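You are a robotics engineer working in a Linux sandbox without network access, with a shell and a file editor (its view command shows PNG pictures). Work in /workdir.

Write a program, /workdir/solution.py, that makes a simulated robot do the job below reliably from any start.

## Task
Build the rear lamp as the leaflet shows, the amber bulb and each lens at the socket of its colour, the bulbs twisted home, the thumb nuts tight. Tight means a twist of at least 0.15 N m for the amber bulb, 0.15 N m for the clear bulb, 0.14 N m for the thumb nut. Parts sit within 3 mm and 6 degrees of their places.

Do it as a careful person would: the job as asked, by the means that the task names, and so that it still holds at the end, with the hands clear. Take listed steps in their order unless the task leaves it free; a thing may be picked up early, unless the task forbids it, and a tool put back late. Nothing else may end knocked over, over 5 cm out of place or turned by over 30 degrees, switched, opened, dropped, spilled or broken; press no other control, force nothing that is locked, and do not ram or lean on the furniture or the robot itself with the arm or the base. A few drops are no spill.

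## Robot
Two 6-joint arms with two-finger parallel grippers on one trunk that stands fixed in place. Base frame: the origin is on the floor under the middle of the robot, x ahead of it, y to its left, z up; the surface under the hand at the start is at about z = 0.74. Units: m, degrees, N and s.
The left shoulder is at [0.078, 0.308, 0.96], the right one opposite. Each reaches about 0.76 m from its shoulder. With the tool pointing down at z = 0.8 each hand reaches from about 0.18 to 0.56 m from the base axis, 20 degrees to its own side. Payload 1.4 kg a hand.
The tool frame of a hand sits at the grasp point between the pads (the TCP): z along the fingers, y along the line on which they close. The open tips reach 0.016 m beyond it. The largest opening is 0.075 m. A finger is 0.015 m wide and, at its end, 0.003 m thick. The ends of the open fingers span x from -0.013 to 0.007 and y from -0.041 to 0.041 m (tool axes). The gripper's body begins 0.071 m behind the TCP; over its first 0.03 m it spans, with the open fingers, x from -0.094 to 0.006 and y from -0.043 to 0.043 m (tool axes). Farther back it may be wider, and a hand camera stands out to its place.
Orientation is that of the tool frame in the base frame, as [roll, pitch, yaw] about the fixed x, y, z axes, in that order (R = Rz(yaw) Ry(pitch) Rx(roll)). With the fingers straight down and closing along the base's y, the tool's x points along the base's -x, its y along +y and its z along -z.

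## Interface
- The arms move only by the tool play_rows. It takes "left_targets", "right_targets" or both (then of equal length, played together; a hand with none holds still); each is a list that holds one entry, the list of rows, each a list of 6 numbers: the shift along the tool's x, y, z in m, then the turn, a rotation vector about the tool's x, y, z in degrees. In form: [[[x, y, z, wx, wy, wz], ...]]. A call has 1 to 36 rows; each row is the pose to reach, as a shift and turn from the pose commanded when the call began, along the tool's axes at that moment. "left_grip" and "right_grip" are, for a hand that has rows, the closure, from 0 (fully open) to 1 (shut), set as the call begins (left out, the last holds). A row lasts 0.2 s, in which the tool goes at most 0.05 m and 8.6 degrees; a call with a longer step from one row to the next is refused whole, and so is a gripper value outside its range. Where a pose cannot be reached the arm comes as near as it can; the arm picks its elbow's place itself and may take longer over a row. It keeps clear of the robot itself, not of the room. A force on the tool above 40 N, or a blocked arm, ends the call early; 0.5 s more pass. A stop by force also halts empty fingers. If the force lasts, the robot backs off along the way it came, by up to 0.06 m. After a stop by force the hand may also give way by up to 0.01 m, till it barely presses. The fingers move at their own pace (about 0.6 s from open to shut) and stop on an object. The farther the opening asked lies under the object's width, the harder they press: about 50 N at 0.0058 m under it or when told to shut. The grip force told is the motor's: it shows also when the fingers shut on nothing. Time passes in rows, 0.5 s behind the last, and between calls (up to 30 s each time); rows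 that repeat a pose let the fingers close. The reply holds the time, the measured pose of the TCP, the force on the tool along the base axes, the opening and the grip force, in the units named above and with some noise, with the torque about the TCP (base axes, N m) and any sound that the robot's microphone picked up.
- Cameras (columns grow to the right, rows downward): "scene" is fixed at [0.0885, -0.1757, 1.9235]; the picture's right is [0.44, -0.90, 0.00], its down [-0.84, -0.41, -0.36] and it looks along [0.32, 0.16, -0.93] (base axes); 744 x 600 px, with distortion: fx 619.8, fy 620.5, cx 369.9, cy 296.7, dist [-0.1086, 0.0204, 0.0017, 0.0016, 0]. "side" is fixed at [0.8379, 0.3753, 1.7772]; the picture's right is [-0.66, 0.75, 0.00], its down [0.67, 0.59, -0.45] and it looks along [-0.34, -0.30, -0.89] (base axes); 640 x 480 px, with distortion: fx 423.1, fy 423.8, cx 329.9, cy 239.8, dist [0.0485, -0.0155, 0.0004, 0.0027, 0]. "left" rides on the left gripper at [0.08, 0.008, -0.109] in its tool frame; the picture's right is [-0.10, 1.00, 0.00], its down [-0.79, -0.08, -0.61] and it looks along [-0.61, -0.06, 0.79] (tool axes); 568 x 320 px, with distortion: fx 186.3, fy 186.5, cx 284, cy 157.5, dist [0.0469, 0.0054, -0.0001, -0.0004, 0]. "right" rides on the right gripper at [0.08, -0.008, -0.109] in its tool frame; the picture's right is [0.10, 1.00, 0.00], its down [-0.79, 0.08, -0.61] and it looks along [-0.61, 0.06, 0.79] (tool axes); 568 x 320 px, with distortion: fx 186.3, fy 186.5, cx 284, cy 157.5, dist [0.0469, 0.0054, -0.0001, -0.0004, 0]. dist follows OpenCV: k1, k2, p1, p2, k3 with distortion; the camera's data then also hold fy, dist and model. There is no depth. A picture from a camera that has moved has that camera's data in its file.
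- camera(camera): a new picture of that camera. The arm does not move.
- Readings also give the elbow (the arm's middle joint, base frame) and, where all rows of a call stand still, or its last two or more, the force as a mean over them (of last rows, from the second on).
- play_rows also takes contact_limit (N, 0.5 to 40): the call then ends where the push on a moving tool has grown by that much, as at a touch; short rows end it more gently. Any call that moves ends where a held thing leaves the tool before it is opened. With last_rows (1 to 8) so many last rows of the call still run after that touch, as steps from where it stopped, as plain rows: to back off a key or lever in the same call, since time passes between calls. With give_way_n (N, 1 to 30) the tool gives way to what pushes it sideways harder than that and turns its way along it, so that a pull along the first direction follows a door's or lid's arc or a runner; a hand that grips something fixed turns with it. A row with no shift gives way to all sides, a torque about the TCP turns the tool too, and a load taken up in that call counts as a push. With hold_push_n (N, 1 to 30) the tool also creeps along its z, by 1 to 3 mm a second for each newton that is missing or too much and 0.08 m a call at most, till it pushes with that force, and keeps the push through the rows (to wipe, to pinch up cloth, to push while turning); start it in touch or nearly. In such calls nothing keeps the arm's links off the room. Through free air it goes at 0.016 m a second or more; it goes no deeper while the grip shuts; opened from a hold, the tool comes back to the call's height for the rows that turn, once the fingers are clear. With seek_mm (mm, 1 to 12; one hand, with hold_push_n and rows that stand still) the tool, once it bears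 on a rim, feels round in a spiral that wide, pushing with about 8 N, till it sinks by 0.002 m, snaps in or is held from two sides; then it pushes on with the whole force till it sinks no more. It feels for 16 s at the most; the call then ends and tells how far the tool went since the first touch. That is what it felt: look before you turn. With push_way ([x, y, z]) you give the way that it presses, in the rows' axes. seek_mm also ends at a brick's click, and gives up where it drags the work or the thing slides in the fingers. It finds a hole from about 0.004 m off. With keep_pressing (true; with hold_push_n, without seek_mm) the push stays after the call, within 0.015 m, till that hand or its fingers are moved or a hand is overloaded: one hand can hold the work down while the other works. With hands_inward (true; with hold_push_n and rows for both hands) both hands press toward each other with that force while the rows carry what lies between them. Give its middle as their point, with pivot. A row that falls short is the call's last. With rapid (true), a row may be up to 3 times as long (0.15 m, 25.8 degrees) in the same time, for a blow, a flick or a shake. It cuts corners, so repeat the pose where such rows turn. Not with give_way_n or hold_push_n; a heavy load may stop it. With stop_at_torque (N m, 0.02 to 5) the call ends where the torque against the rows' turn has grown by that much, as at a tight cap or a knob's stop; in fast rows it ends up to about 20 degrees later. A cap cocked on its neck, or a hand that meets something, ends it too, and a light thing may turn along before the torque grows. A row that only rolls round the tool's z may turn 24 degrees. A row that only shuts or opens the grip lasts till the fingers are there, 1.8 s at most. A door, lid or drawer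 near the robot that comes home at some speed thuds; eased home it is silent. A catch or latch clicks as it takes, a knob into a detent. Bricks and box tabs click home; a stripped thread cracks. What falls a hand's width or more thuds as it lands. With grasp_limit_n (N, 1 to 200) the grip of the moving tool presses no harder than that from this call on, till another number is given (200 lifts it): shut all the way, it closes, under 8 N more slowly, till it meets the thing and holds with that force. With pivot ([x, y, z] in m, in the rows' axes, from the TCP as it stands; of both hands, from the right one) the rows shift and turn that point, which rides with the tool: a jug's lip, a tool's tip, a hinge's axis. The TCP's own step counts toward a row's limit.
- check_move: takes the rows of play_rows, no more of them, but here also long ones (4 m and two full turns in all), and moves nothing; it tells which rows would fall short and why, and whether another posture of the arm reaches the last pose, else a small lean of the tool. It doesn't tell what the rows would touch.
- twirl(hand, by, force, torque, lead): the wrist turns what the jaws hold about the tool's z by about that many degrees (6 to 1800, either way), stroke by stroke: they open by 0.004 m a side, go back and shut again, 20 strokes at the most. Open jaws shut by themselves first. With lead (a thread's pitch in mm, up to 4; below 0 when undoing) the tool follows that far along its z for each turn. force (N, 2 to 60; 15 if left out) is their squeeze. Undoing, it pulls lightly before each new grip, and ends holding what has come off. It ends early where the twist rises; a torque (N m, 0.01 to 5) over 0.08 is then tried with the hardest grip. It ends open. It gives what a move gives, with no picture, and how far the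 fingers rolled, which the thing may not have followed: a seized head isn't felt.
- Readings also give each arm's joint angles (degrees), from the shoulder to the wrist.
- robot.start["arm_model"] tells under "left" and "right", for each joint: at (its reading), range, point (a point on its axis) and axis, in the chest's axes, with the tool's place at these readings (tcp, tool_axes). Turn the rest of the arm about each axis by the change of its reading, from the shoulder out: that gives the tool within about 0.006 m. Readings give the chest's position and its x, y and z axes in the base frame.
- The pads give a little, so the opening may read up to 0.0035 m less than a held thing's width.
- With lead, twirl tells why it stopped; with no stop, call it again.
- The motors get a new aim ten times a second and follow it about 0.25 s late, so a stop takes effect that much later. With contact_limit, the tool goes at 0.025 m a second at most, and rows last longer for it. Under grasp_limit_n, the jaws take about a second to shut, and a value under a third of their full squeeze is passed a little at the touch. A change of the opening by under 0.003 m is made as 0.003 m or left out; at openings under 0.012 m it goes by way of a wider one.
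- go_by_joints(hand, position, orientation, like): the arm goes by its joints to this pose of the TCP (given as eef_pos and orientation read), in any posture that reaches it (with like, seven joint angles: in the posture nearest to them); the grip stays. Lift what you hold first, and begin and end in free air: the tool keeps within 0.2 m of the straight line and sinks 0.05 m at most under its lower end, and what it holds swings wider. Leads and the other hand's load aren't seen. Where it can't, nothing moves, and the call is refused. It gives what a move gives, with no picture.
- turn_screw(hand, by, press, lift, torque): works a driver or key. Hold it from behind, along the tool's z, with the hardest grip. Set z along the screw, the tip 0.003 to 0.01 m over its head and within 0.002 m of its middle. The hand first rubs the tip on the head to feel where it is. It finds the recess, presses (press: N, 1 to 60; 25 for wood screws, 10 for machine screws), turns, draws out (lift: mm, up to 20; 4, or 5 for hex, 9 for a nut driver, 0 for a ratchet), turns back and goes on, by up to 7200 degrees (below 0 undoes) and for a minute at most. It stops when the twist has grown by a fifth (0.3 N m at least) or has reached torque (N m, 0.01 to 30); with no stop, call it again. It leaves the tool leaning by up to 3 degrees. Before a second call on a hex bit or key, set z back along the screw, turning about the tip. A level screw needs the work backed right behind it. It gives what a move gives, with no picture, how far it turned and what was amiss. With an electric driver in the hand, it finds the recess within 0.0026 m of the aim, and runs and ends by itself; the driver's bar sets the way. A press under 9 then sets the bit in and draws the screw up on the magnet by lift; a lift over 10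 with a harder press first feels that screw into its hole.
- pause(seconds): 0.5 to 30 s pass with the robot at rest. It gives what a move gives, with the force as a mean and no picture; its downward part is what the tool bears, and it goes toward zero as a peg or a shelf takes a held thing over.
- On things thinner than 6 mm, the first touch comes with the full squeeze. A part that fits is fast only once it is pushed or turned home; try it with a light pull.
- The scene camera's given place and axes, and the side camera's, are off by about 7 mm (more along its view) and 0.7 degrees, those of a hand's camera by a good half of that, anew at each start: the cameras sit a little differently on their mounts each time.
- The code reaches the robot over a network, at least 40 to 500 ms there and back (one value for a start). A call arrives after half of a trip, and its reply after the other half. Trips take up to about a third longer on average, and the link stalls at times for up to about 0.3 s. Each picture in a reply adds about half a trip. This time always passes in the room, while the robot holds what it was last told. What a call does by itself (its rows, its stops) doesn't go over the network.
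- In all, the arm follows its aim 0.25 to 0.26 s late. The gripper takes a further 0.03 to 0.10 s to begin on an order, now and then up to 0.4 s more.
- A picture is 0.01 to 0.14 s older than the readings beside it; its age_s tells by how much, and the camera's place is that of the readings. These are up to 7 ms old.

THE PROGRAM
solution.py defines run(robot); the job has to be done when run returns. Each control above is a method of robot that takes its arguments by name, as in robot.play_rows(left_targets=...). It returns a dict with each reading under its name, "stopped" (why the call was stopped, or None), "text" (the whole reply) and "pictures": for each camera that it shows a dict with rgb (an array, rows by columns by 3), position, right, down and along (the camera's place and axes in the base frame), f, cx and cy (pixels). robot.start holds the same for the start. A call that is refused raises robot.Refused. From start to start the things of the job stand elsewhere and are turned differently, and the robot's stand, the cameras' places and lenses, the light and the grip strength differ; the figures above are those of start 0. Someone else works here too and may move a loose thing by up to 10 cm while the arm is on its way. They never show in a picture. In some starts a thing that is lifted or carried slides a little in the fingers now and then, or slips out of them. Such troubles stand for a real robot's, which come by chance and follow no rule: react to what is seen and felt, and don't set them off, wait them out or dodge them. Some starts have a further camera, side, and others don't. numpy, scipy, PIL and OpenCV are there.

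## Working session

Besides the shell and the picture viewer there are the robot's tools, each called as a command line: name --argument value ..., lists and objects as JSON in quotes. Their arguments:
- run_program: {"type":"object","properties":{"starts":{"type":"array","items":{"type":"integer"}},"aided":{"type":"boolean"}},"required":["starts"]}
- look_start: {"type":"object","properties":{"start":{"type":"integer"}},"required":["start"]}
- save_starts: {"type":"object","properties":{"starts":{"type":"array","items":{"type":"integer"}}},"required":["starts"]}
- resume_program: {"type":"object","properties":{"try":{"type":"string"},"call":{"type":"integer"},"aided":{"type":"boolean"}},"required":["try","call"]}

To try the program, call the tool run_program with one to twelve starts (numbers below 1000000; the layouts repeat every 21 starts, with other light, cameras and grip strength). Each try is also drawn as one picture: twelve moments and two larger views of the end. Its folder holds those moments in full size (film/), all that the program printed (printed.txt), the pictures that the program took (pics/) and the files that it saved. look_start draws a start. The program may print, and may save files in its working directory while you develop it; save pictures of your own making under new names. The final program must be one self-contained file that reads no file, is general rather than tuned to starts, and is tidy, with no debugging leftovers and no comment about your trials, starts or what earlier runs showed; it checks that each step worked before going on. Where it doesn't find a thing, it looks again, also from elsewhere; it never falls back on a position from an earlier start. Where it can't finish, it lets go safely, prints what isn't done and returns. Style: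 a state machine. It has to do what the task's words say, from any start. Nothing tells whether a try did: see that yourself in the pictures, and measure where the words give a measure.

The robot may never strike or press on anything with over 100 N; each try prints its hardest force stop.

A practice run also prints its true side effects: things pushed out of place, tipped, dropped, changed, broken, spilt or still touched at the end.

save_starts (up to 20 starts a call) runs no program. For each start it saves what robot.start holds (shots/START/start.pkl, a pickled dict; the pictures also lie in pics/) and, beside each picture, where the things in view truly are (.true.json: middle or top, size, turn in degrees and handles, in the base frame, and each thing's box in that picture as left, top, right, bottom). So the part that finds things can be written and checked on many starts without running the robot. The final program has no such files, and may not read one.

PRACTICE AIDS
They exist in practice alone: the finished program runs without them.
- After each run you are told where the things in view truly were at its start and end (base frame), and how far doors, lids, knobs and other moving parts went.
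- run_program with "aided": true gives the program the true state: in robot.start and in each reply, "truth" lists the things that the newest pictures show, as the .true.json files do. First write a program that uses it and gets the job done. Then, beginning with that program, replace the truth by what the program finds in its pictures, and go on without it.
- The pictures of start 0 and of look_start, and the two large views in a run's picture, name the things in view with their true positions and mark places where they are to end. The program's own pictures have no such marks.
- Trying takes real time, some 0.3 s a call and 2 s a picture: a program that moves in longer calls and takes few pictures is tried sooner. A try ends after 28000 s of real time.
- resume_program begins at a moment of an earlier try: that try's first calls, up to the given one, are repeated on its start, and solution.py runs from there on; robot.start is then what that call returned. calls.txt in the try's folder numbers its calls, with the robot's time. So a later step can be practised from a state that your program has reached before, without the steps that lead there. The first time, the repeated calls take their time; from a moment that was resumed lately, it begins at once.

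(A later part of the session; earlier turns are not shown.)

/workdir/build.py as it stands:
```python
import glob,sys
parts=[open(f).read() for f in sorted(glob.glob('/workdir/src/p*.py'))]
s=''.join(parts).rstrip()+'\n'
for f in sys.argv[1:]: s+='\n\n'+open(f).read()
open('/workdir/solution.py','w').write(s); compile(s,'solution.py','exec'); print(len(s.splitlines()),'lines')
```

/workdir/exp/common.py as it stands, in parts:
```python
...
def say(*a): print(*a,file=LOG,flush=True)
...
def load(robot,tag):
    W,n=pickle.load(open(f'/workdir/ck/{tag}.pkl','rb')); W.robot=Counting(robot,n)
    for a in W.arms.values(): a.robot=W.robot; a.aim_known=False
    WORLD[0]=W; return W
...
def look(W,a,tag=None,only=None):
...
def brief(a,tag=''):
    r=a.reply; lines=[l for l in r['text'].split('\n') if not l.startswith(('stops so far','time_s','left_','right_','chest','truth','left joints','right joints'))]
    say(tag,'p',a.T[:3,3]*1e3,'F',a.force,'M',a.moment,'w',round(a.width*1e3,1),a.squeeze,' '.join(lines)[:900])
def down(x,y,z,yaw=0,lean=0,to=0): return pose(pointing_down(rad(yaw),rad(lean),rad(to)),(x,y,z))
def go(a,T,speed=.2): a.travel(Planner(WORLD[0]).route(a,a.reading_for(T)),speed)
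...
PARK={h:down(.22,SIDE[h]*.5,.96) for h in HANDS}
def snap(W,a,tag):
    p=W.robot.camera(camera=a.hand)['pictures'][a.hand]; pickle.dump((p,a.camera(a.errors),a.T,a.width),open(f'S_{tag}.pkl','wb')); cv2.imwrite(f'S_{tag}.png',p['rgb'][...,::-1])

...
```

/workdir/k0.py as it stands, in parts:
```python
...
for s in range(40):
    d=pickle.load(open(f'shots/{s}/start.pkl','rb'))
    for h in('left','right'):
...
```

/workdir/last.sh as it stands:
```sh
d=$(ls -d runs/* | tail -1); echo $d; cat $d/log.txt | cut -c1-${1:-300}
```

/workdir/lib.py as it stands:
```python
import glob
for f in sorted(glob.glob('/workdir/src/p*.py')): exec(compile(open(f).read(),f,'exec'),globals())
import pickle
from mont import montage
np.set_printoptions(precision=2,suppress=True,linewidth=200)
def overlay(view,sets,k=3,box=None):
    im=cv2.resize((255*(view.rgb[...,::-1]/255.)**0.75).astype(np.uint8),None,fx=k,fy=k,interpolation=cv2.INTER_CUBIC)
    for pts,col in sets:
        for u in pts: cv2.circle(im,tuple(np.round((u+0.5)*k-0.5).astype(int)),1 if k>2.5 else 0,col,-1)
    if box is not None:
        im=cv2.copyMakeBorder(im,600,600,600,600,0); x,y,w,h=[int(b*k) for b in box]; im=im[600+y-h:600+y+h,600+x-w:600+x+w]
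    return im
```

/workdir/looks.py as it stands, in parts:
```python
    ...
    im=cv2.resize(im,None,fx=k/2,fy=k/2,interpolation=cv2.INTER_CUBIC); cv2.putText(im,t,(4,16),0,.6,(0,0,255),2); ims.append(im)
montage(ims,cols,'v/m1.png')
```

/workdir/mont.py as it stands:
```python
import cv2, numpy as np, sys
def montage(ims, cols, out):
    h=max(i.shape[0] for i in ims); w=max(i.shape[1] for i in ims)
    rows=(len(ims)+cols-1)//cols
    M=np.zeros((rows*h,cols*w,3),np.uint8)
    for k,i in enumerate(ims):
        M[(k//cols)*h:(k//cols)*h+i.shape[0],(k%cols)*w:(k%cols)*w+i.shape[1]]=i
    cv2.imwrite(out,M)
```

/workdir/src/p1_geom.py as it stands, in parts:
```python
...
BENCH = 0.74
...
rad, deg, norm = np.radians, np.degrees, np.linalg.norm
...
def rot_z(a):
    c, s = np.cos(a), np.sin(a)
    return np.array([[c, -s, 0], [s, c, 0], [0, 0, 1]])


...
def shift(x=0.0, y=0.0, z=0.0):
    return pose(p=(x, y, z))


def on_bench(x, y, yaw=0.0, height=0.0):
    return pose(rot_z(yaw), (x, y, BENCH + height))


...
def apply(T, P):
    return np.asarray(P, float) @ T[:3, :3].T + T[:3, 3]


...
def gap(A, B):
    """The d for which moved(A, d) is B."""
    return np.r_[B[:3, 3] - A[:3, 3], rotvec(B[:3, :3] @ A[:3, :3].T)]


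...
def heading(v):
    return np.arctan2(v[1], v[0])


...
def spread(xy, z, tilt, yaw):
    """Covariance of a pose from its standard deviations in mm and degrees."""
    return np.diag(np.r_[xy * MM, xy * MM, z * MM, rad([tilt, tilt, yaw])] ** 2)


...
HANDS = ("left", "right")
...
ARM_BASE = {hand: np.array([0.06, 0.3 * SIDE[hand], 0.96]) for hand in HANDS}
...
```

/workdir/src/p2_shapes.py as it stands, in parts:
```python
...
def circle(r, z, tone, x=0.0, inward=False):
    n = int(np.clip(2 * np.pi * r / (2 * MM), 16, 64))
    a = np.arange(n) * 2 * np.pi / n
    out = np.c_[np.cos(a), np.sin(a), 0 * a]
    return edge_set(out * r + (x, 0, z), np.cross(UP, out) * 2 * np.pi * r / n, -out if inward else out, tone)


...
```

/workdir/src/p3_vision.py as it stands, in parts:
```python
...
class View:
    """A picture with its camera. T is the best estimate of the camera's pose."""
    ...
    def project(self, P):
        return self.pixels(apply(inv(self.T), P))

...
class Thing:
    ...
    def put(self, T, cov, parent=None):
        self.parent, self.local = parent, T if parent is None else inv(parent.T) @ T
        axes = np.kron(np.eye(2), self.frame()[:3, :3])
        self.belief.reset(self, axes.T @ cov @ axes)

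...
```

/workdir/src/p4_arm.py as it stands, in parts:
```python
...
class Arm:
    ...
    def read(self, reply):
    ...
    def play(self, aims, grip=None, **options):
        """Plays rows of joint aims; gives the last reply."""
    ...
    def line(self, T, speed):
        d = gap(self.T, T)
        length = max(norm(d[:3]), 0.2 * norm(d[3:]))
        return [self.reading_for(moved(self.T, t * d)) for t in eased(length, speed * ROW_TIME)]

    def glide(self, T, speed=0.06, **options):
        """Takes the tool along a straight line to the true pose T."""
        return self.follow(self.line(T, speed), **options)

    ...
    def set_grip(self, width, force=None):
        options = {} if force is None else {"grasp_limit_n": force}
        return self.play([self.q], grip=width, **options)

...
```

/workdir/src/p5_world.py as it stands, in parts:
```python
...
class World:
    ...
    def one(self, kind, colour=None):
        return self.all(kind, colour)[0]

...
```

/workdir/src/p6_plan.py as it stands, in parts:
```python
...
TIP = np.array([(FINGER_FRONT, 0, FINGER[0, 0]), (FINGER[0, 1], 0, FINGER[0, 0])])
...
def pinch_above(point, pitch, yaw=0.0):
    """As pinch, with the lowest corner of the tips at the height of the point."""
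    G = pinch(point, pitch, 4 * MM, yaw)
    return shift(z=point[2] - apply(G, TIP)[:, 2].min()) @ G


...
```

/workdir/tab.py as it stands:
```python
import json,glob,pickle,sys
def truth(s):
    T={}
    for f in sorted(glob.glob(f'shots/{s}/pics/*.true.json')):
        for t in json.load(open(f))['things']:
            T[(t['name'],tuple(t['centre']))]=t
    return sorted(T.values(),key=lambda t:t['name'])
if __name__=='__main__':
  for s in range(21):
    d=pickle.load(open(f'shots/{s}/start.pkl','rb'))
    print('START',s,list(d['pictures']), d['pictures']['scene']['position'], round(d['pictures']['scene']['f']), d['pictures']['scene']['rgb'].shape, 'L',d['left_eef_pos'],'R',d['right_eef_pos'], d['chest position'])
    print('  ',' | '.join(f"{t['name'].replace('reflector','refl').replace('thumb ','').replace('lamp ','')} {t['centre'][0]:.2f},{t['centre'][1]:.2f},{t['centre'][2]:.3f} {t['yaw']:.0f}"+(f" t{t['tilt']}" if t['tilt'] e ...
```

```bash
cd /workdir; sh last.sh 200 | sed 's/| thumb nut .0.349.*//' | grep -v CHECK | head -64
```

```text
runs/026_start0
119 lead 0.9 p [ 337.57 -157.27  801.21] F [-2.9 -4.3 -1.2] M [ 0.12 -0.16  0.08] w 18.5 50.0 
110 lead 1.4 p [ 337.12 -157.43  801.04] F [-1.2 -1.4 -0.2] M [-0.08  0.14  0.06] w 18.2 49.8 
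100 lead 1.0 p [ 336.45 -157.44  801.1 ] F [-3.8 -1.9  0.7] M [-0.07  0.11  0.08] w 18.2 49.9 
90 lead 0.9 p [ 336.52 -157.58  801.26] F [-4.9 -1.7  0.2] M [-0.07 -0.12  0.06] w 18.2 50.2 
80 lead 1.0 p [ 336.27 -157.41  801.29] F [-4.2 -3.3 -0.3] M [0.02 0.06 0.11] w 18.2 49.8 
69 lead 0.8 p [ 336.28 -157.38  801.4 ] F [-4.8 -1.5 -0.7] M [-0.09 -0.09  0.06] w 18.2 50.1 
59 lead 0.7 p [ 336.36 -157.47  801.4 ] F [-4.8 -1.9 -1.2] M [-0.08 -0.07  0.05] w 18.2 50.0 
50 lead 1.1 p [ 336.53 -157.66  801.44] F [-3.8 -2.   0.4] M [-0.1  -0.11  0.08] w 18.2 50.2 
40 lead 1.1 p [ 336.36 -157.09  801.51] F [-4.3 -2.5 -0.5] M [-0.11 -0.08  0.14] w 18.2 49.9 
   truth chrome bezel [0.393, -0.032, 0.779] -115.0 t0 | thumb nut [0.335, -0.157, 0.789] -101.0 t0 
30 lead 1.6 p [ 336.66 -157.54  801.45] F [-4.7 -2.6  0. ] M [-0.1  -0.04  0.13] w 18.2 50.5 
   truth chrome bezel [0.393, -0.032, 0.779] -115.0 t0 | thumb nut [0.335, -0.157, 0.789] -111.0 t0 
21 lead 2.3 p [ 337.5  -157.85  801.6 ] F [-1.7 -0.5 -4. ] M [-0.11 -0.02  0.25] w 18.2 50.1 
   truth chrome bezel [0.394, -0.032, 0.779] -115.0 t0 | thumb nut [0.335, -0.157, 0.789] -120.0 t0 
11 lead 2.7 p [ 336.71 -157.63  801.48] F [ 2.7  1.7 -1.4] M [-0.05 -0.05  0.36] w 18.2 49.4 
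   truth chrome bezel [0.394, -0.032, 0.779] -115.0 t0 | thumb nut [0.335, -0.157, 0.789] -130.0 t0 
2 lead 3.6 p [ 336.96 -157.59  801.44] F [ 3.3  1.9 -1.1] M [0.14 0.01 0.49] w 18.2 49.7 
   truth chrome bezel [0.393, -0.032, 0.779] -115.0 t0 | thumb nut [0.335, -0.157, 0.789] -138.0 t0 
-7 lead 4.1 p [ 336.56 -157.57  801.34] F [ 3.3  2.6 -0.9] M [-0.04  0.    0.62] w 18.2 49.9 
   truth chrome bezel [0.394, -0.032, 0.779] -115.0 t0 | thumb nut [0.335, -0.157, 0.789] -146.0 t0 
-17 lead 3.8 p [ 336.8  -157.55  801.21] F [ 1.8  1.5 -0.6] M [ 0.   -0.01  0.49] w 18.8 50.1 
   truth chrome bezel [0.394, -0.032, 0.779] -115.0 t0 | thumb nut [0.335, -0.157, 0.789] -148.0 t0 
-29 lead 2.3 p [ 337.06 -157.59  801.31] F [ 3.   2.  -1.3] M [-0.01  0.04  0.26] w 18.8 49.9 
   truth chrome bezel [0.394, -0.032, 0.779] -115.0 t0 | thumb nut [0.335, -0.157, 0.789] -148.0 t0 
-39 lead 2.4 p [ 337.44 -158.01  801.13] F [3.4 0.5 0.3] M [ 0.01 -0.04  0.29] w 18.2 50.1 
   truth chrome bezel [0.394, -0.032, 0.779] -115.0 t0 | thumb nut [0.335, -0.157, 0.789] -148.0 t0 
-47 lead 4.4 p [ 336.44 -157.57  801.22] F [ 3.2  0.8 -0.9] M [-0.03 -0.06  0.55] w 18.5 50.1 
   truth chrome bezel [0.394, -0.032, 0.779] -115.0 t0 | thumb nut [0.335, -0.157, 0.789] -149.0 t0 
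-58 lead 3.6 p [ 336.38 -157.56  801.09] F [ 2.7  2.7 -0.3] M [-0.02 -0.11  0.4 ] w 18.8 50.0 
   truth chrome bezel [0.394, -0.032, 0.779] -115.0 t0 | thumb nut [0.335, -0.157, 0.789] -150.0 t0 
-69 lead 2.2 p [ 336.24 -157.53  801.06] F [ 3.8  2.5 -0.6] M [-0.07  0.05  0.24] w 18.5 50.1 
   truth chrome bezel [0.394, -0.032, 0.779] -115.0 t0 | thumb nut [0.335, -0.157, 0.789] -150.0 t0 
-79 lead 2.9 p [ 336.5  -157.8   800.98] F [ 3.8  1.2 -1.2] M [ 0.01 -0.03  0.4 ] w 18.2 50.2 
   truth chrome bezel [0.394, -0.032, 0.779] -115.0 t0 | thumb nut [0.335, -0.157, 0.789] -150.0 t0 
122 lead 3.3 p [ 337.2  -159.15  801.65] F [-2.4 -3.5 -0.4] M [-0.04  0.03  0.42] w 18.8 50.0 
   truth chrome bezel [0.393, -0.032, 0.779] -116.0 t0 | thumb nut [0.334, -0.156, 0.789] -151.0 t0 
111 lead 2.3 p [ 335.83 -157.86  801.8 ] F [-3.  -3.3  0.2] M [0.04 0.01 0.19] w 18.8 49.7 
   truth chrome bezel [0.393, -0.032, 0.779] -116.0 t0 | thumb nut [0.333, -0.156, 0.789] -151.0 t0 
101 lead 2.4 p [ 335.39 -157.12  801.56] F [-3.9 -2.4  0.4] M [-0.07  0.    0.32] w 18.2 50.2 
   truth chrome bezel [0.393, -0.032, 0.779] -116.0 t0 | thumb nut [0.333, -0.156, 0.789] -151.0 t0 
93 lead 3.9 p [ 335.2  -157.18  801.7 ] F [-5.  -2.5 -0.4] M [ 0.01 -0.1   0.59] w 18.5 50.3 
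   truth chrome bezel [0.393, -0.031, 0.779] -116.0 t0 | thumb nut [0.333, -0.156, 0.789] -152.0 t0 
82 lead 3.0 p [ 334.61 -158.36  802.03] F [-2.8 -0.7 -0.1] M [-0.03  0.02  0.38] w 18.8 50.3 
   truth chrome bezel [0.393, -0.031, 0.779] -116.0 t0 | thumb nut [0.333, -0.155, 0.789] -152.0 t0 
70 lead 1.7 p [ 334.34 -157.9   802.  ] F [-4.9 -2.4  0.1] M [-0.01  0.04  0.15] w 18.5 49.8 
   truth chrome bezel [0.393, -0.031, 0.779] -116.0 t0 | thumb nut [0.333, -0.155, 0.789] -153.0 t0 
62 lead 2.9 p [ 334.76 -156.91  801.65] F [-5.1 -2.6  0. ] M [0.07 0.02 0.44] w 18.2 49.5 
   truth chrome bezel [0.393, -0.031, 0.779] -116.0 t0 | thumb nut [0.333, -0.155, 0.789] -153.0 t0 
53 lead 3.7 p [ 334.65 -156.74  801.86] F [-4.2 -1.6 -0.1] M [0.04 0.06 0.54] w 18.8 50.0 
   truth chrome bezel [0.393, -0.031, 0.779] -116.0 t0 | thumb nut [0.333, -0.155, 0.789] -153.0 t0 
41 lead 2.4 p [ 334.18 -156.57  802.03] F [-4.4 -0.1  0.7] M [-0.06 -0.07  0.34] w 18.8 49.9 
   truth chrome bezel [0.393, -0.031, 0.779] -116.0 t0 | thumb nut [0.333, -0.155, 0.789] -154.0 t0 
30 lead 1.3 p [ 335.16 -156.08  802.01] F [-6.  -0.9  0.1] M [0.09 0.03 0.11] w 18.5 49.5 
23 lead 3.6 p [ 336.46 -155.52  802.15] F [-3.8 -1.6  0.6] M [0.01 0.03 0.54] w 18.2 49.9 
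   truth chrome bezel [0.393, -0.031, 0.779] -116.0 t0 | thumb nut [0.333, -0.155, 0.789] -154.0 t0 
13 lead 3.5 p [ 336.13 -155.97  802.08] F [ 2.7  2.1 -0.9] M [0.09 0.   0.49] w 18.8 49.9 
   truth chrome bezel [0.393, -0.031, 0.779] -116.0 t0 | thumb nut [0.333, -0.155, 0.789] -155.0 t0 
1 lead 2.3 p [ 336.5  -156.23  801.93] F [ 3.5  3.  -0.6] M [-0.04  0.    0.27] w 18.8 50.3 
   truth chrome bezel [0.393, -0.031, 0.779] -116.0 t0 | thumb nut [0.333, -0.155, 0.789] -155.0 t0 
-9 lead 2.0 p [ 336.96 -156.41  801.86] F [ 0.9  0.8 -1.3] M [ 0.06 -0.03  0.2 ] w 18.2 50.1 
   truth chrome bezel [0.393, -0.031, 0.779] -116.0 t0 | thumb nut [0.333, -0.155, 0.789] -155.0 t0 
-17 lead 4.3 p [ 337.43 -156.68  801.82] F [ 3.5  1.4 -1.3] M [-0.05  0.05  0.66] w 18.5 49.8 
   truth chrome bezel [0.393, -0.031, 0.779] -116.0 t0 | thumb nut [0.333, -0.155, 0.789] -156.0 t0 
```

```bash
cd /workdir
cat > r1.py <<'E'
exec(open('lib.py').read())
import sys
ims=[]
for s in map(int,sys.argv[1:]):
    d=pickle.load(open(f'shots/{s}/start.pkl','rb')); v=View(d['pictures']['scene'])
    X,Y=np.meshgrid(np.arange(.95,.15,-.002),np.arange(.8,-.8,-.002),indexing='ij')
    u=v.project(np.stack([X,Y,X*0+BENCH],-1)).astype(np.float32)
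    im=cv2.remap(v.rgb[...,::-1],u[...,0],u[...,1],cv2.INTER_LINEAR); cv2.putText(im,str(s),(4,20),0,.7,(0,0,255),2); ims.append(im)
montage(ims,2,'v/m1.png')
E
python3 r1.py 1 2 3 4 5 6 7 8
```

```text
(no output)
```

View /workdir/v/m1.png

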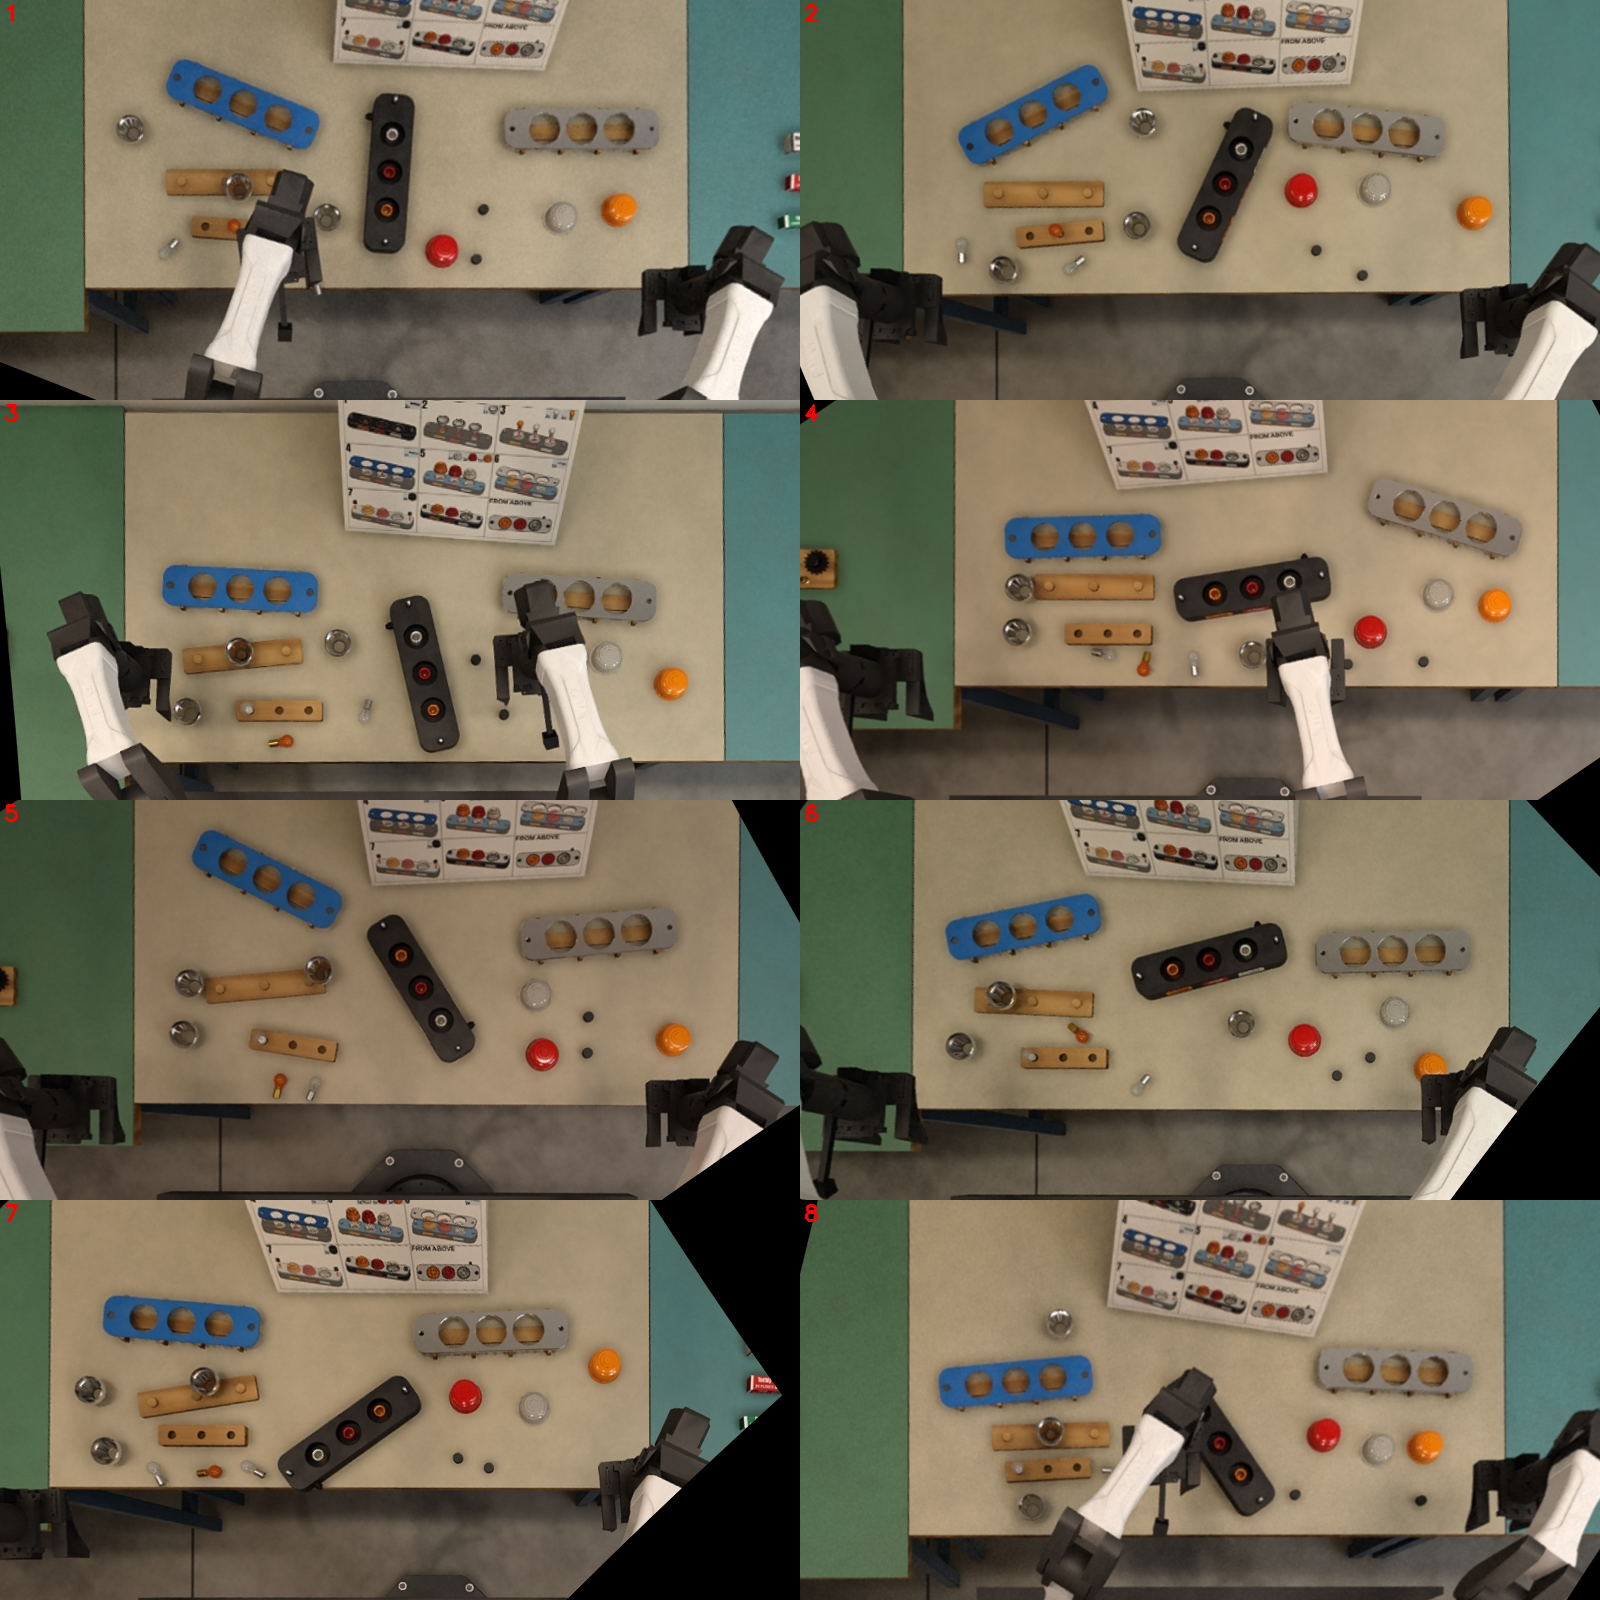

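```bash
cd /workdir; cat > r2.py <<'E'
exec(open('lib.py').read())
import tab
ims=[]
for s in range(21):
    T=tab.truth(s); d=pickle.load(open(f'shots/{s}/start.pkl','rb')); v=View(d['pictures']['scene'])
    im=np.full((330,620,3),255,np.uint8)
    P=lambda p:(int((.62-p[1])*500),int((.88-p[0])*500))
    for h in HANDS:
        for r in(.49,.6,.7): cv2.circle(im,P(ARM_BASE[h]),int(r*500),(200,200,200),1)
    xs=np.arange(.2,.5,.002); u=v.project(np.stack(np.broadcast_arrays(xs[:,None],np.arange(-.45,.45,.01),BENCH),-1)).astype(np.float32)
    prof=np.median(cv2.remap(v.lab,u[...,0],u[...,1],1)[...,0],1); edge=xs[np.argmax(np.diff(prof))]
    cv2.line(im,P((edge,.6)),P((edge,-.6)),(0,0,0),1)
    for t in T:
        n=t['name']; c=np.array(t['centre']); R=rot_z(rad(t['yaw']))
        col={'amber':(0,140,255),'red l':(0,0,255),'clear':(150,150,150),'blue ':(255,0,0),'lamp ':(0,0,0),'thumb':(0,0,0),'chrom':(120,120,120),'refle':(200,0,200),'bulb ':(0,120,160)}.get(n[:5],(0,200,0))
        if t['size'][0]>.1: cv2.polylines(im,[np.array([P(c+R@np.array([a*t['size'][0],b*t['size'][1],0])/2) for a,b in((1,1),(1,-1),(-1,-1),(-1,1))])],True,col,1)
        else:
            cv2.circle(im,P(c),int(t['size'][0]*250),col,2 if t['tilt'] and 'refl' in n else -1 if c[2]>.76 else 1)
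        if 'housing' in n: H=t
    cv2.putText(im,f"{s} e{edge:.2f}",(4,20),0,.7,(0,0,255),2); ims.append(cv2.resize(im,None,fx=.8,fy=.8,interpolation=cv2.INTER_AREA))
    print(s,f'edge {edge:.3f}',H['centre'][:2],H['yaw'],'dist',[round(norm(np.array(H['centre'][:2])-ARM_BASE[h][:2]),2) for h in HANDS])
montage(ims,4,'v/m1.png')
E
python3 r2.py
```

```text
0 edge 0.280 [0.462, -0.117] 173.0 dist [np.float64(0.58), np.float64(0.44)]
1 edge 0.374 [0.604, -0.005] -4.0 dist [np.float64(0.62), np.float64(0.62)]
2 edge 0.364 [0.592, -0.046] -25.0 dist [np.float64(0.63), np.float64(0.59)]
3 edge 0.226 [0.402, -0.055] 13.0 dist [np.float64(0.49), np.float64(0.42)]
4 edge 0.378 [0.577, -0.109] -81.0 dist [np.float64(0.66), np.float64(0.55)]
5 edge 0.342 [0.561, -0.042] -148.0 dist [np.float64(0.61), np.float64(0.56)]
6 edge 0.332 [0.631, -0.013] -75.0 dist [np.float64(0.65), np.float64(0.64)]
7 edge 0.374 [0.479, 0.079] 126.0 dist [np.float64(0.47), np.float64(0.56)]
8 edge 0.280 [0.454, -0.03] 34.0 dist [np.float64(0.51), np.float64(0.48)]
9 edge 0.400 [0.581, 0.001] -93.0 dist [np.float64(0.6), np.float64(0.6)]
10 edge 0.282 [0.582, -0.115] -102.0 dist [np.float64(0.67), np.float64(0.55)]
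11 edge 0.382 [0.585, 0.055] 9.0 dist [np.float64(0.58), np.float64(0.63)]
12 edge 0.372 [0.606, -0.104] -173.0 dist [np.float64(0.68), np.float64(0.58)]
13 edge 0.280 [0.513, 0.175] -179.0 dist [np.float64(0.47), np.float64(0.66)]
14 edge 0.316 [0.575, -0.014] -90.0 dist [np.float64(0.6), np.float64(0.59)]
15 edge 0.346 [0.463, 0.107] 117.0 dist [np.float64(0.45), np.float64(0.57)]
16 edge 0.396 [0.639, -0.003] -91.0 dist [np.float64(0.65), np.float64(0.65)]
17 edge 0.276 [0.493, -0.068] 30.0 dist [np.float64(0.57), np.float64(0.49)]
18 edge 0.332 [0.579, 0.083] -125.0 dist [np.float64(0.56), np.float64(0.65)]
19 edge 0.356 [0.692, 0.0] -91.0 dist [np.float64(0.7), np.float64(0.7)]
20 edge 0.376 [0.472, -0.044] -88.0 dist [np.float64(0.54), np.float64(0.49)]
```

View /workdir/v/m1.png

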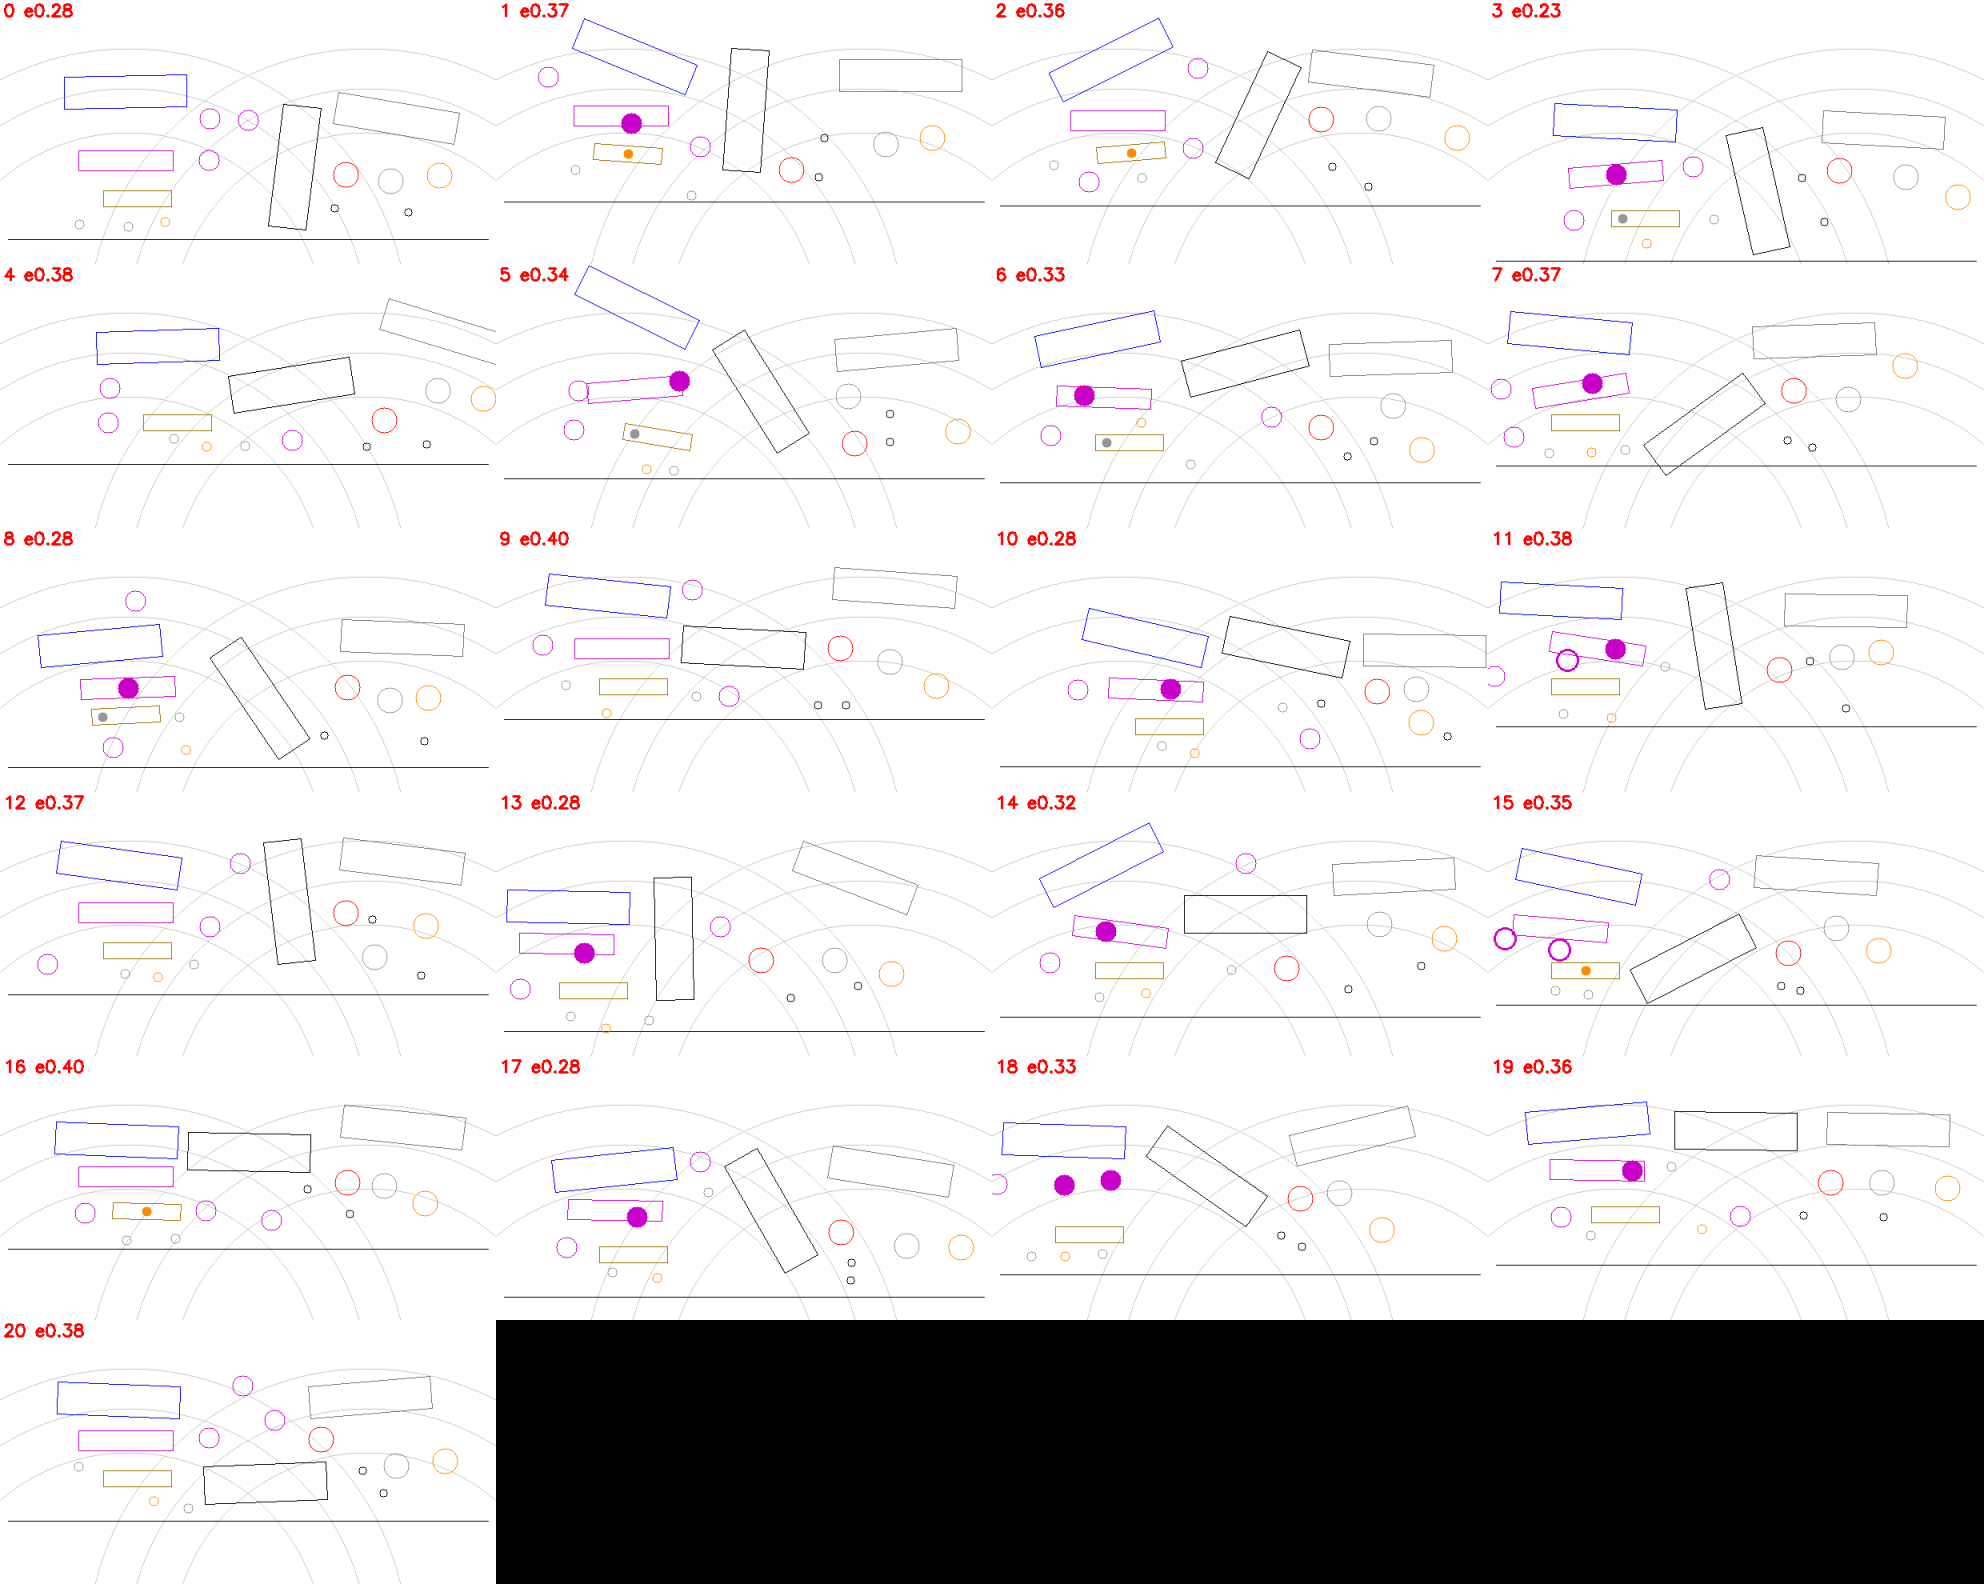

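```bash
cd /workdir; cat > exp/x14.py <<'E'
def run(robot):
    W=load(robot,'cal0'); L,R=W.arms['left'],W.arms['right']; H=W.one('housing')
    go(L,PARK['left']); a=R
    a.set_grip(.04)
    # drag by near stud
    for x,d in((.138,(.04,.1)),(-.138,(-.1,.05))):
        p=apply(H.T,(x,0,0)); yaw=heading(p-ARM_BASE['right']); pit=10 if x>0 else 30
        def G(): p=apply(H.T,(x,0,.036)); return pinch_above(p,pit,yaw)
        a.set_grip(.036); go(a,shift(z=.05)@G()); look(W,a,'a'); a.glide(G(),.04); a.set_grip(0,20); a.play([a.q]); brief(a,'grip'); T0=G()
        for k in range(1,5):
            a.glide(shift(d[0]*k/4,d[1]*k/4)@T0,.05,learn=False); brief(a,f'err {gap(shift(d[0]*k/4,d[1]*k/4)@T0,a.T)[:3]*1e3}'); t=truth(W,'housing')[0]
        a.set_grip(.036); a.glide(shift(z=.06)@a.T)
        yw=rad(t['yaw']); H.put(on_bench(t['centre'][0]+.007*np.sin(yw),t['centre'][1]-.007*np.cos(yw),yw),spread(2,.3,.1,1))
    go(a,PARK['right']); a=L
    # camera against the bench
    for lean,z in((80,.86),(62,.82)):
        T=down(.60,.56,z,27,lean,27); go(a,shift(z=.08)@T); a.glide(T)
        for k in range(40):
            T=shift(z=-.003)@T; a.glide(T,.03,learn=False); e=gap(T,a.T)
            say(lean,a.T[:3,3]*1e3,'e',e[:3]*1e3,'F',a.force,'cam z',round(apply(a.T,(.08,0,-.109))[2]*1e3-740,1),'tip',round(apply(a.T,TIP)[:,2].min()*1e3-740,1))
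            if e[2]>.008 or a.force[2]>9: break
        snap(W,a,f'c{lean}'); a.glide(shift(z=.08)@a.T)
E
python3 build.py exp/common.py exp/x14.py
```

```text
1115 lines
```

resume_program --try "010_start0" --call 28 --aided true

```text
start 0: the program ran to its end; ended at 157 s after 89 calls; force stops 0; side effects: none; picture: runs/027_start0/film.png
truly, at the start (base frame, m): lamp housing middle [0.462, -0.117, 0.764], turned 173.0 degrees; reflector bowl middle [0.479, 0.098, 0.756], turned -64.0 degrees; amber lens middle [0.442, -0.479, 0.759], turned 168.0 degrees; reflector bowl middle [0.584, 0.096, 0.756], turned 13.0 degrees; red lens middle [0.444, -0.245, 0.759], turned 2.0 degrees; reflector bowl middle [0.579, -0.001, 0.756], turned -159.0 degrees; clear lens middle [0.427, -0.356, 0.759], turned -78.0 degrees; blue seal middle [0.65, 0.306, 0.758], turned -89.0 degrees; chrome bezel middle [0.584, -0.371, 0.76], turned -100.0 degrees; amber bulb middle [0.326, 0.207, 0.751], turned 19.0 degrees; clear bulb middle [0.314, 0.299, 0.751], turned 114.0 degrees; clear bulb middle [0.319, 0.421, 0.751], turned 124.0 degrees; thumb nut middle [0.36, -0.216, 0.747], turned -160.0 degrees; thumb nut middle [0.349, -0.401, 0.747], turned 122.0 degrees; bulb block middle [0.383, 0.276, 0.748], turned -90.0 degrees; reflector block middle [0.478, 0.306, 0.747], turned -90.0 degrees
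truly, at the end (base frame, m): lamp housing middle [0.39, -0.024, 0.764], turned 152.0 degrees; reflector bowl middle [0.479, 0.098, 0.756], turned -64.0 degrees; amber lens middle [0.442, -0.479, 0.759], turned 168.0 degrees; reflector bowl middle [0.584, 0.096, 0.756], turned 13.0 degrees; red lens middle [0.444, -0.245, 0.759], turned 2.0 degrees; reflector bowl middle [0.579, -0.001, 0.756], turned -159.0 degrees; clear lens middle [0.427, -0.356, 0.759], turned -78.0 degrees; blue seal middle [0.65, 0.306, 0.758], turned -89.0 degrees; chrome bezel middle [0.584, -0.371, 0.76], turned -100.0 degrees; amber bulb middle [0.326, 0.207, 0.751], turned 19.0 degrees; clear bulb middle [0.314, 0.299, 0.751], turned 114.0 degrees; clear bulb middle [0.319, 0.421, 0.751], turned 124.0 degrees; thumb nut middle [0.36, -0.216, 0.747], turned -160.0 degrees; thumb nut middle [0.349, -0.401, 0.747], turned 122.0 degrees; seal rest middle [0.65, 0.306, 0.748], turned -89.0 degrees; reflector block middle [0.478, 0.306, 0.747], turned -90.0 degrees
```

```bash
cd /workdir; sh last.sh 150
```

```text
runs/027_start0
look a housing 0.88/322 [ 0.28  0.03 -2.05] | red lens 0.77/169 [ 0.68  0.42 -0.5 ] | nut 0.73/52 [ 0.08  0.08 -0.2 ]
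grip p [323.36 -94.67 792.48] F [ 0.7 -0.3  0.4] M [-0.01  0.08 -0.02] w 5.3 16.8 
err [ -9.77 -12.5   -0.02] p [324.44 -81.22 793.39] F [-4.  -6.1  2.1] M [0.14 0.04 0.05] w 5.3 17.9 
   truth lamp housing [0.461, -0.111, 0.765] 170.0 t0
err [-10.15 -10.86  -0.24] p [334.07 -54.58 793.17] F [-4.6 -5.5  2. ] M [ 0.09 -0.06  0.05] w 5.3 16.8 
   truth lamp housing [0.467, -0.097, 0.764] 165.0 t0
err [-11.05 -11.34  -0.17] p [343.17 -30.06 793.24] F [-4.  -6.   1.8] M [0.08 0.08 0.01] w 5.3 17.0 
   truth lamp housing [0.471, -0.085, 0.764] 160.0 t0
err [-10.96 -12.26  -0.18] p [353.26  -5.97 793.23] F [-6.2 -6.3  1.3] M [ 0.11 -0.05  0.02] w 5.3 17.0 
   truth lamp housing [0.475, -0.073, 0.764] 154.0 t0
look a reflector 0.89/74 [ 1.77  0.75 -0.68]
grip p [ 596.38 -130.69  794.48] F [-2.8  2.2  0.6] M [-0.48 -0.15 -0.05] w 5.9 0.0 
err [10.31 -8.92  1.85] p [ 581.69 -125.45  794.96] F [ 8.5  0.4 -1. ] M [0.11 0.13 0.02] w 5.3 21.0 
   truth lamp housing [0.463, -0.069, 0.764] 153.0 t0
err [ 8.55 -7.8   1.69] p [ 554.93 -111.83  794.8 ] F [ 6.2  0.1 -2.6] M [0.1  0.03 0.04] w 5.3 21.2 
   truth lamp housing [0.437, -0.053, 0.764] 152.0 t0
err [ 9.96 -4.05  1.15] p [531.34 -95.57 794.26] F [ 8.   0.8 -0.7] M [-0.02  0.14  0.06] w 5.3 20.6 
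   truth lamp housing [0.414, -0.038, 0.764] 152.0 t0
err [10.58 -5.    1.24] p [506.96 -84.03 794.34] F [ 6.8  1.1 -1. ] M [0.05 0.05 0.08] w 5.3 21.0 
   truth lamp housing [0.39, -0.024, 0.764] 152.0 t0
80 [598.91 558.75 853.26] e [-1.09 -1.25 -3.74] F [-4.3 -2.   1.7] cam z 54.7 tip 103.9
80 [599.39 558.7  851.25] e [-0.61 -1.3  -2.75] F [-3.3 -2.2  2.6] cam z 51.8 tip 102.0
80 [599.   558.33 847.56] e [-1.   -1.67 -3.44] F [-4.5 -2.4  3.2] cam z 48.8 tip 98.3
80 [598.65 558.16 843.97] e [-1.35 -1.84 -4.03] F [-4.1 -3.   3.3] cam z 45.6 tip 94.6
80 [599.15 558.93 842.35] e [-0.85 -1.07 -2.65] F [-3.9 -2.5  2.8] cam z 43.8 tip 93.0
80 [598.74 559.28 837.94] e [-1.26 -0.72 -4.06] F [-3.  -1.3  2.8] cam z 39.4 tip 88.6
80 [598.56 559.57 835.42] e [-1.44 -0.43 -3.58] F [-2.7 -2.5  2.7] cam z 36.6 tip 86.1
80 [598.33 559.46 832.19] e [-1.67 -0.54 -3.81] F [-3.1 -2.3  2.4] cam z 33.2 tip 82.9
80 [597.89 559.25 827.84] e [-2.11 -0.75 -5.16] F [-4.2 -2.   2.4] cam z 29.2 tip 78.5
80 [598.94 560.51 829.89] e [-1.06  0.51 -0.11] F [-4.2 -0.8  3.5] cam z 30.2 tip 80.7
80 [598.16 559.73 823.44] e [-1.84 -0.27 -3.56] F [-4.4 -1.8  2.6] cam z 24.7 tip 74.1
80 [598.49 559.35 819.88] e [-1.51 -0.65 -4.12] F [-3.7 -2.4  2.7] cam z 21.0 tip 70.6
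80 [598.64 559.7  816.93] e [-1.36 -0.3  -4.07] F [-3.8 -2.4  3. ] cam z 18.4 tip 67.6
80 [598.81 560.07 815.98] e [-1.19  0.07 -2.02] F [-2.9 -2.3  3.1] cam z 16.7 tip 66.7
80 [599.06 560.62 816.08] e [-0.94  0.62  1.08] F [-4.  -1.6  3. ] cam z 16.6 tip 66.9
80 [600.9  561.76 817.23] e [0.9  1.76 5.23] F [-6.2 -2.8  7.3] cam z 16.9 tip 68.1
80 [601.43 561.43 817.12] e [1.43 1.43 8.12] F [-6.9 -2.4  7.5] cam z 16.6 tip 68.0
62 [599.17 559.5  814.11] e [-0.83 -0.5  -2.89] F [-5.8 -2.7  2.5] cam z 55.9 tip 60.8
62 [600.65 560.56 816.37] e [0.65 0.56 2.37] F [1.2 0.5 2.7] cam z 56.5 tip 63.2
62 [599.21 559.89 809.08] e [-0.79 -0.11 -1.92] F [-0.2 -0.4  1.7] cam z 50.6 tip 55.7
62 [599.48 559.25 804.44] e [-0.52 -0.75 -3.56] F [0.1 0.4 0.4] cam z 46.0 tip 51.1
62 [599.9  560.41 805.3 ] e [-0.1   0.41  0.3 ] F [-0.3 -0.4  2.7] cam z 46.1 tip 52.0
62 [599.31 560.88 799.79] e [-0.69  0.88 -2.21] F [-0.1  0.5  2. ] cam z 40.8 tip 46.5
62 [599.44 560.66 799.75] e [-0.56  0.66  0.75] F [0.  0.  0.8] cam z 40.8 tip 46.5
62 [599.39 559.2  795.21] e [-0.61 -0.8  -0.79] F [ 0.5 -0.3  1.3] cam z 36.6 tip 41.9
62 [598.59 560.   790.61] e [-1.41 -0.   -2.39] F [ 0.1 -0.7  1.9] cam z 32.2 tip 37.3
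62 [599.3  560.45 789.75] e [-0.7   0.45 -0.25] F [0.8 0.7 2.4] cam z 30.2 tip 36.5
62 [599.18 561.27 786.2 ] e [-0.82  1.27 -0.8 ] F [-4.4 -1.2  2.8] cam z 27.1 tip 32.9
62 [599.17 560.98 782.04] e [-0.83  0.98 -1.96] F [-3.9 -2.   2.6] cam z 23.2 tip 28.7
62 [600.21 560.36 782.89] e [0.21 0.36 1.89] F [-0.2 -0.2  2.2] cam z 23.3 tip 29.7
62 [598.64 559.72 776.35] e [-1.36 -0.28 -1.65] F [0.2 1.  2.9] cam z 17.9 tip 23.0
62 [598.67 560.11 772.24] e [-1.33  0.11 -2.76] F [-4.8 -2.1  2.6] cam z 13.9 tip 18.9
62 [598.96 560.52 769.37] e [-1.04  0.52 -2.63] F [-5.  -1.4  2.4] cam z 11.0 tip 16.0
62 [600.83 560.85 771.68] e [0.83 0.85 2.68] F [-0.5 -0.4  2.5] cam z 11.7 tip 18.5
62 [600.77 560.74 771.59] e [0.77 0.74 5.59] F [-1.1  0.1  7.1] cam z 11.5 tip 18.4
62 [601.1  561.06 771.1 ] e [1.1  1.06 8.1 ] F [-8.2 -3.6  7.7] cam z 11.3 tip 17.9
```

```bash
cd /workdir
cat > r3.py <<'E'
exec(open('lib.py').read())
import sys
ims=[]
for s in map(int,sys.argv[1:]):
    d=pickle.load(open(f'shots/{s}/start.pkl','rb')); v=View(d['pictures']['scene'])
    X,Y=np.meshgrid(np.arange(.85,.2,-.002),np.arange(.68,-.62,-.002),indexing='ij')
    u=v.project(np.stack([X,Y,X*0+BENCH],-1)).astype(np.float32)
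    im=cv2.remap(v.rgb,u[...,0],u[...,1],cv2.INTER_LINEAR).astype(np.float32)
    F=np.log(im+8); F=np.stack([F.mean(-1),F[...,0]-F[...,1],F[...,2]-F[...,1]],-1)
    core=(X>.42)&(X<.75)&(abs(Y)<.5); m=np.median(F[core],0); print(s,np.exp(m[0]),m[1:])
    A=np.stack([X*0+1,X,Y,X*X,X*Y,Y*Y],-1); D=F-m
    for tol in(1.5,1,.7):
        ok=(np.abs(D)/(.12,.05,.05)).max(-1)<tol; D=F-A@np.linalg.lstsq(A[ok],F[ok],rcond=None)[0]
    print(D[ok].std(0)*100)
    D=cv2.GaussianBlur(D,(0,0),.7)
    for k,g in enumerate((250,700,700)): ims.append(cv2.cvtColor(np.clip(128+D[...,k]*g,0,255).astype(np.uint8),cv2.COLOR_GRAY2BGR))
montage(ims,3,'v/m1.png')
E
python3 r3.py 15 4 11 24
```

```text
15 161.75734 [ 0.12 -0.22]
[3.34 0.68 0.86]
4 135.75592 [ 0.14 -0.22]
[3.38 0.61 0.74]
11 131.02357 [ 0.08 -0.19]
[3.49 0.9  1.1 ]
24 148.48245 [ 0.13 -0.23]
[3.34 0.53 0.78]
```

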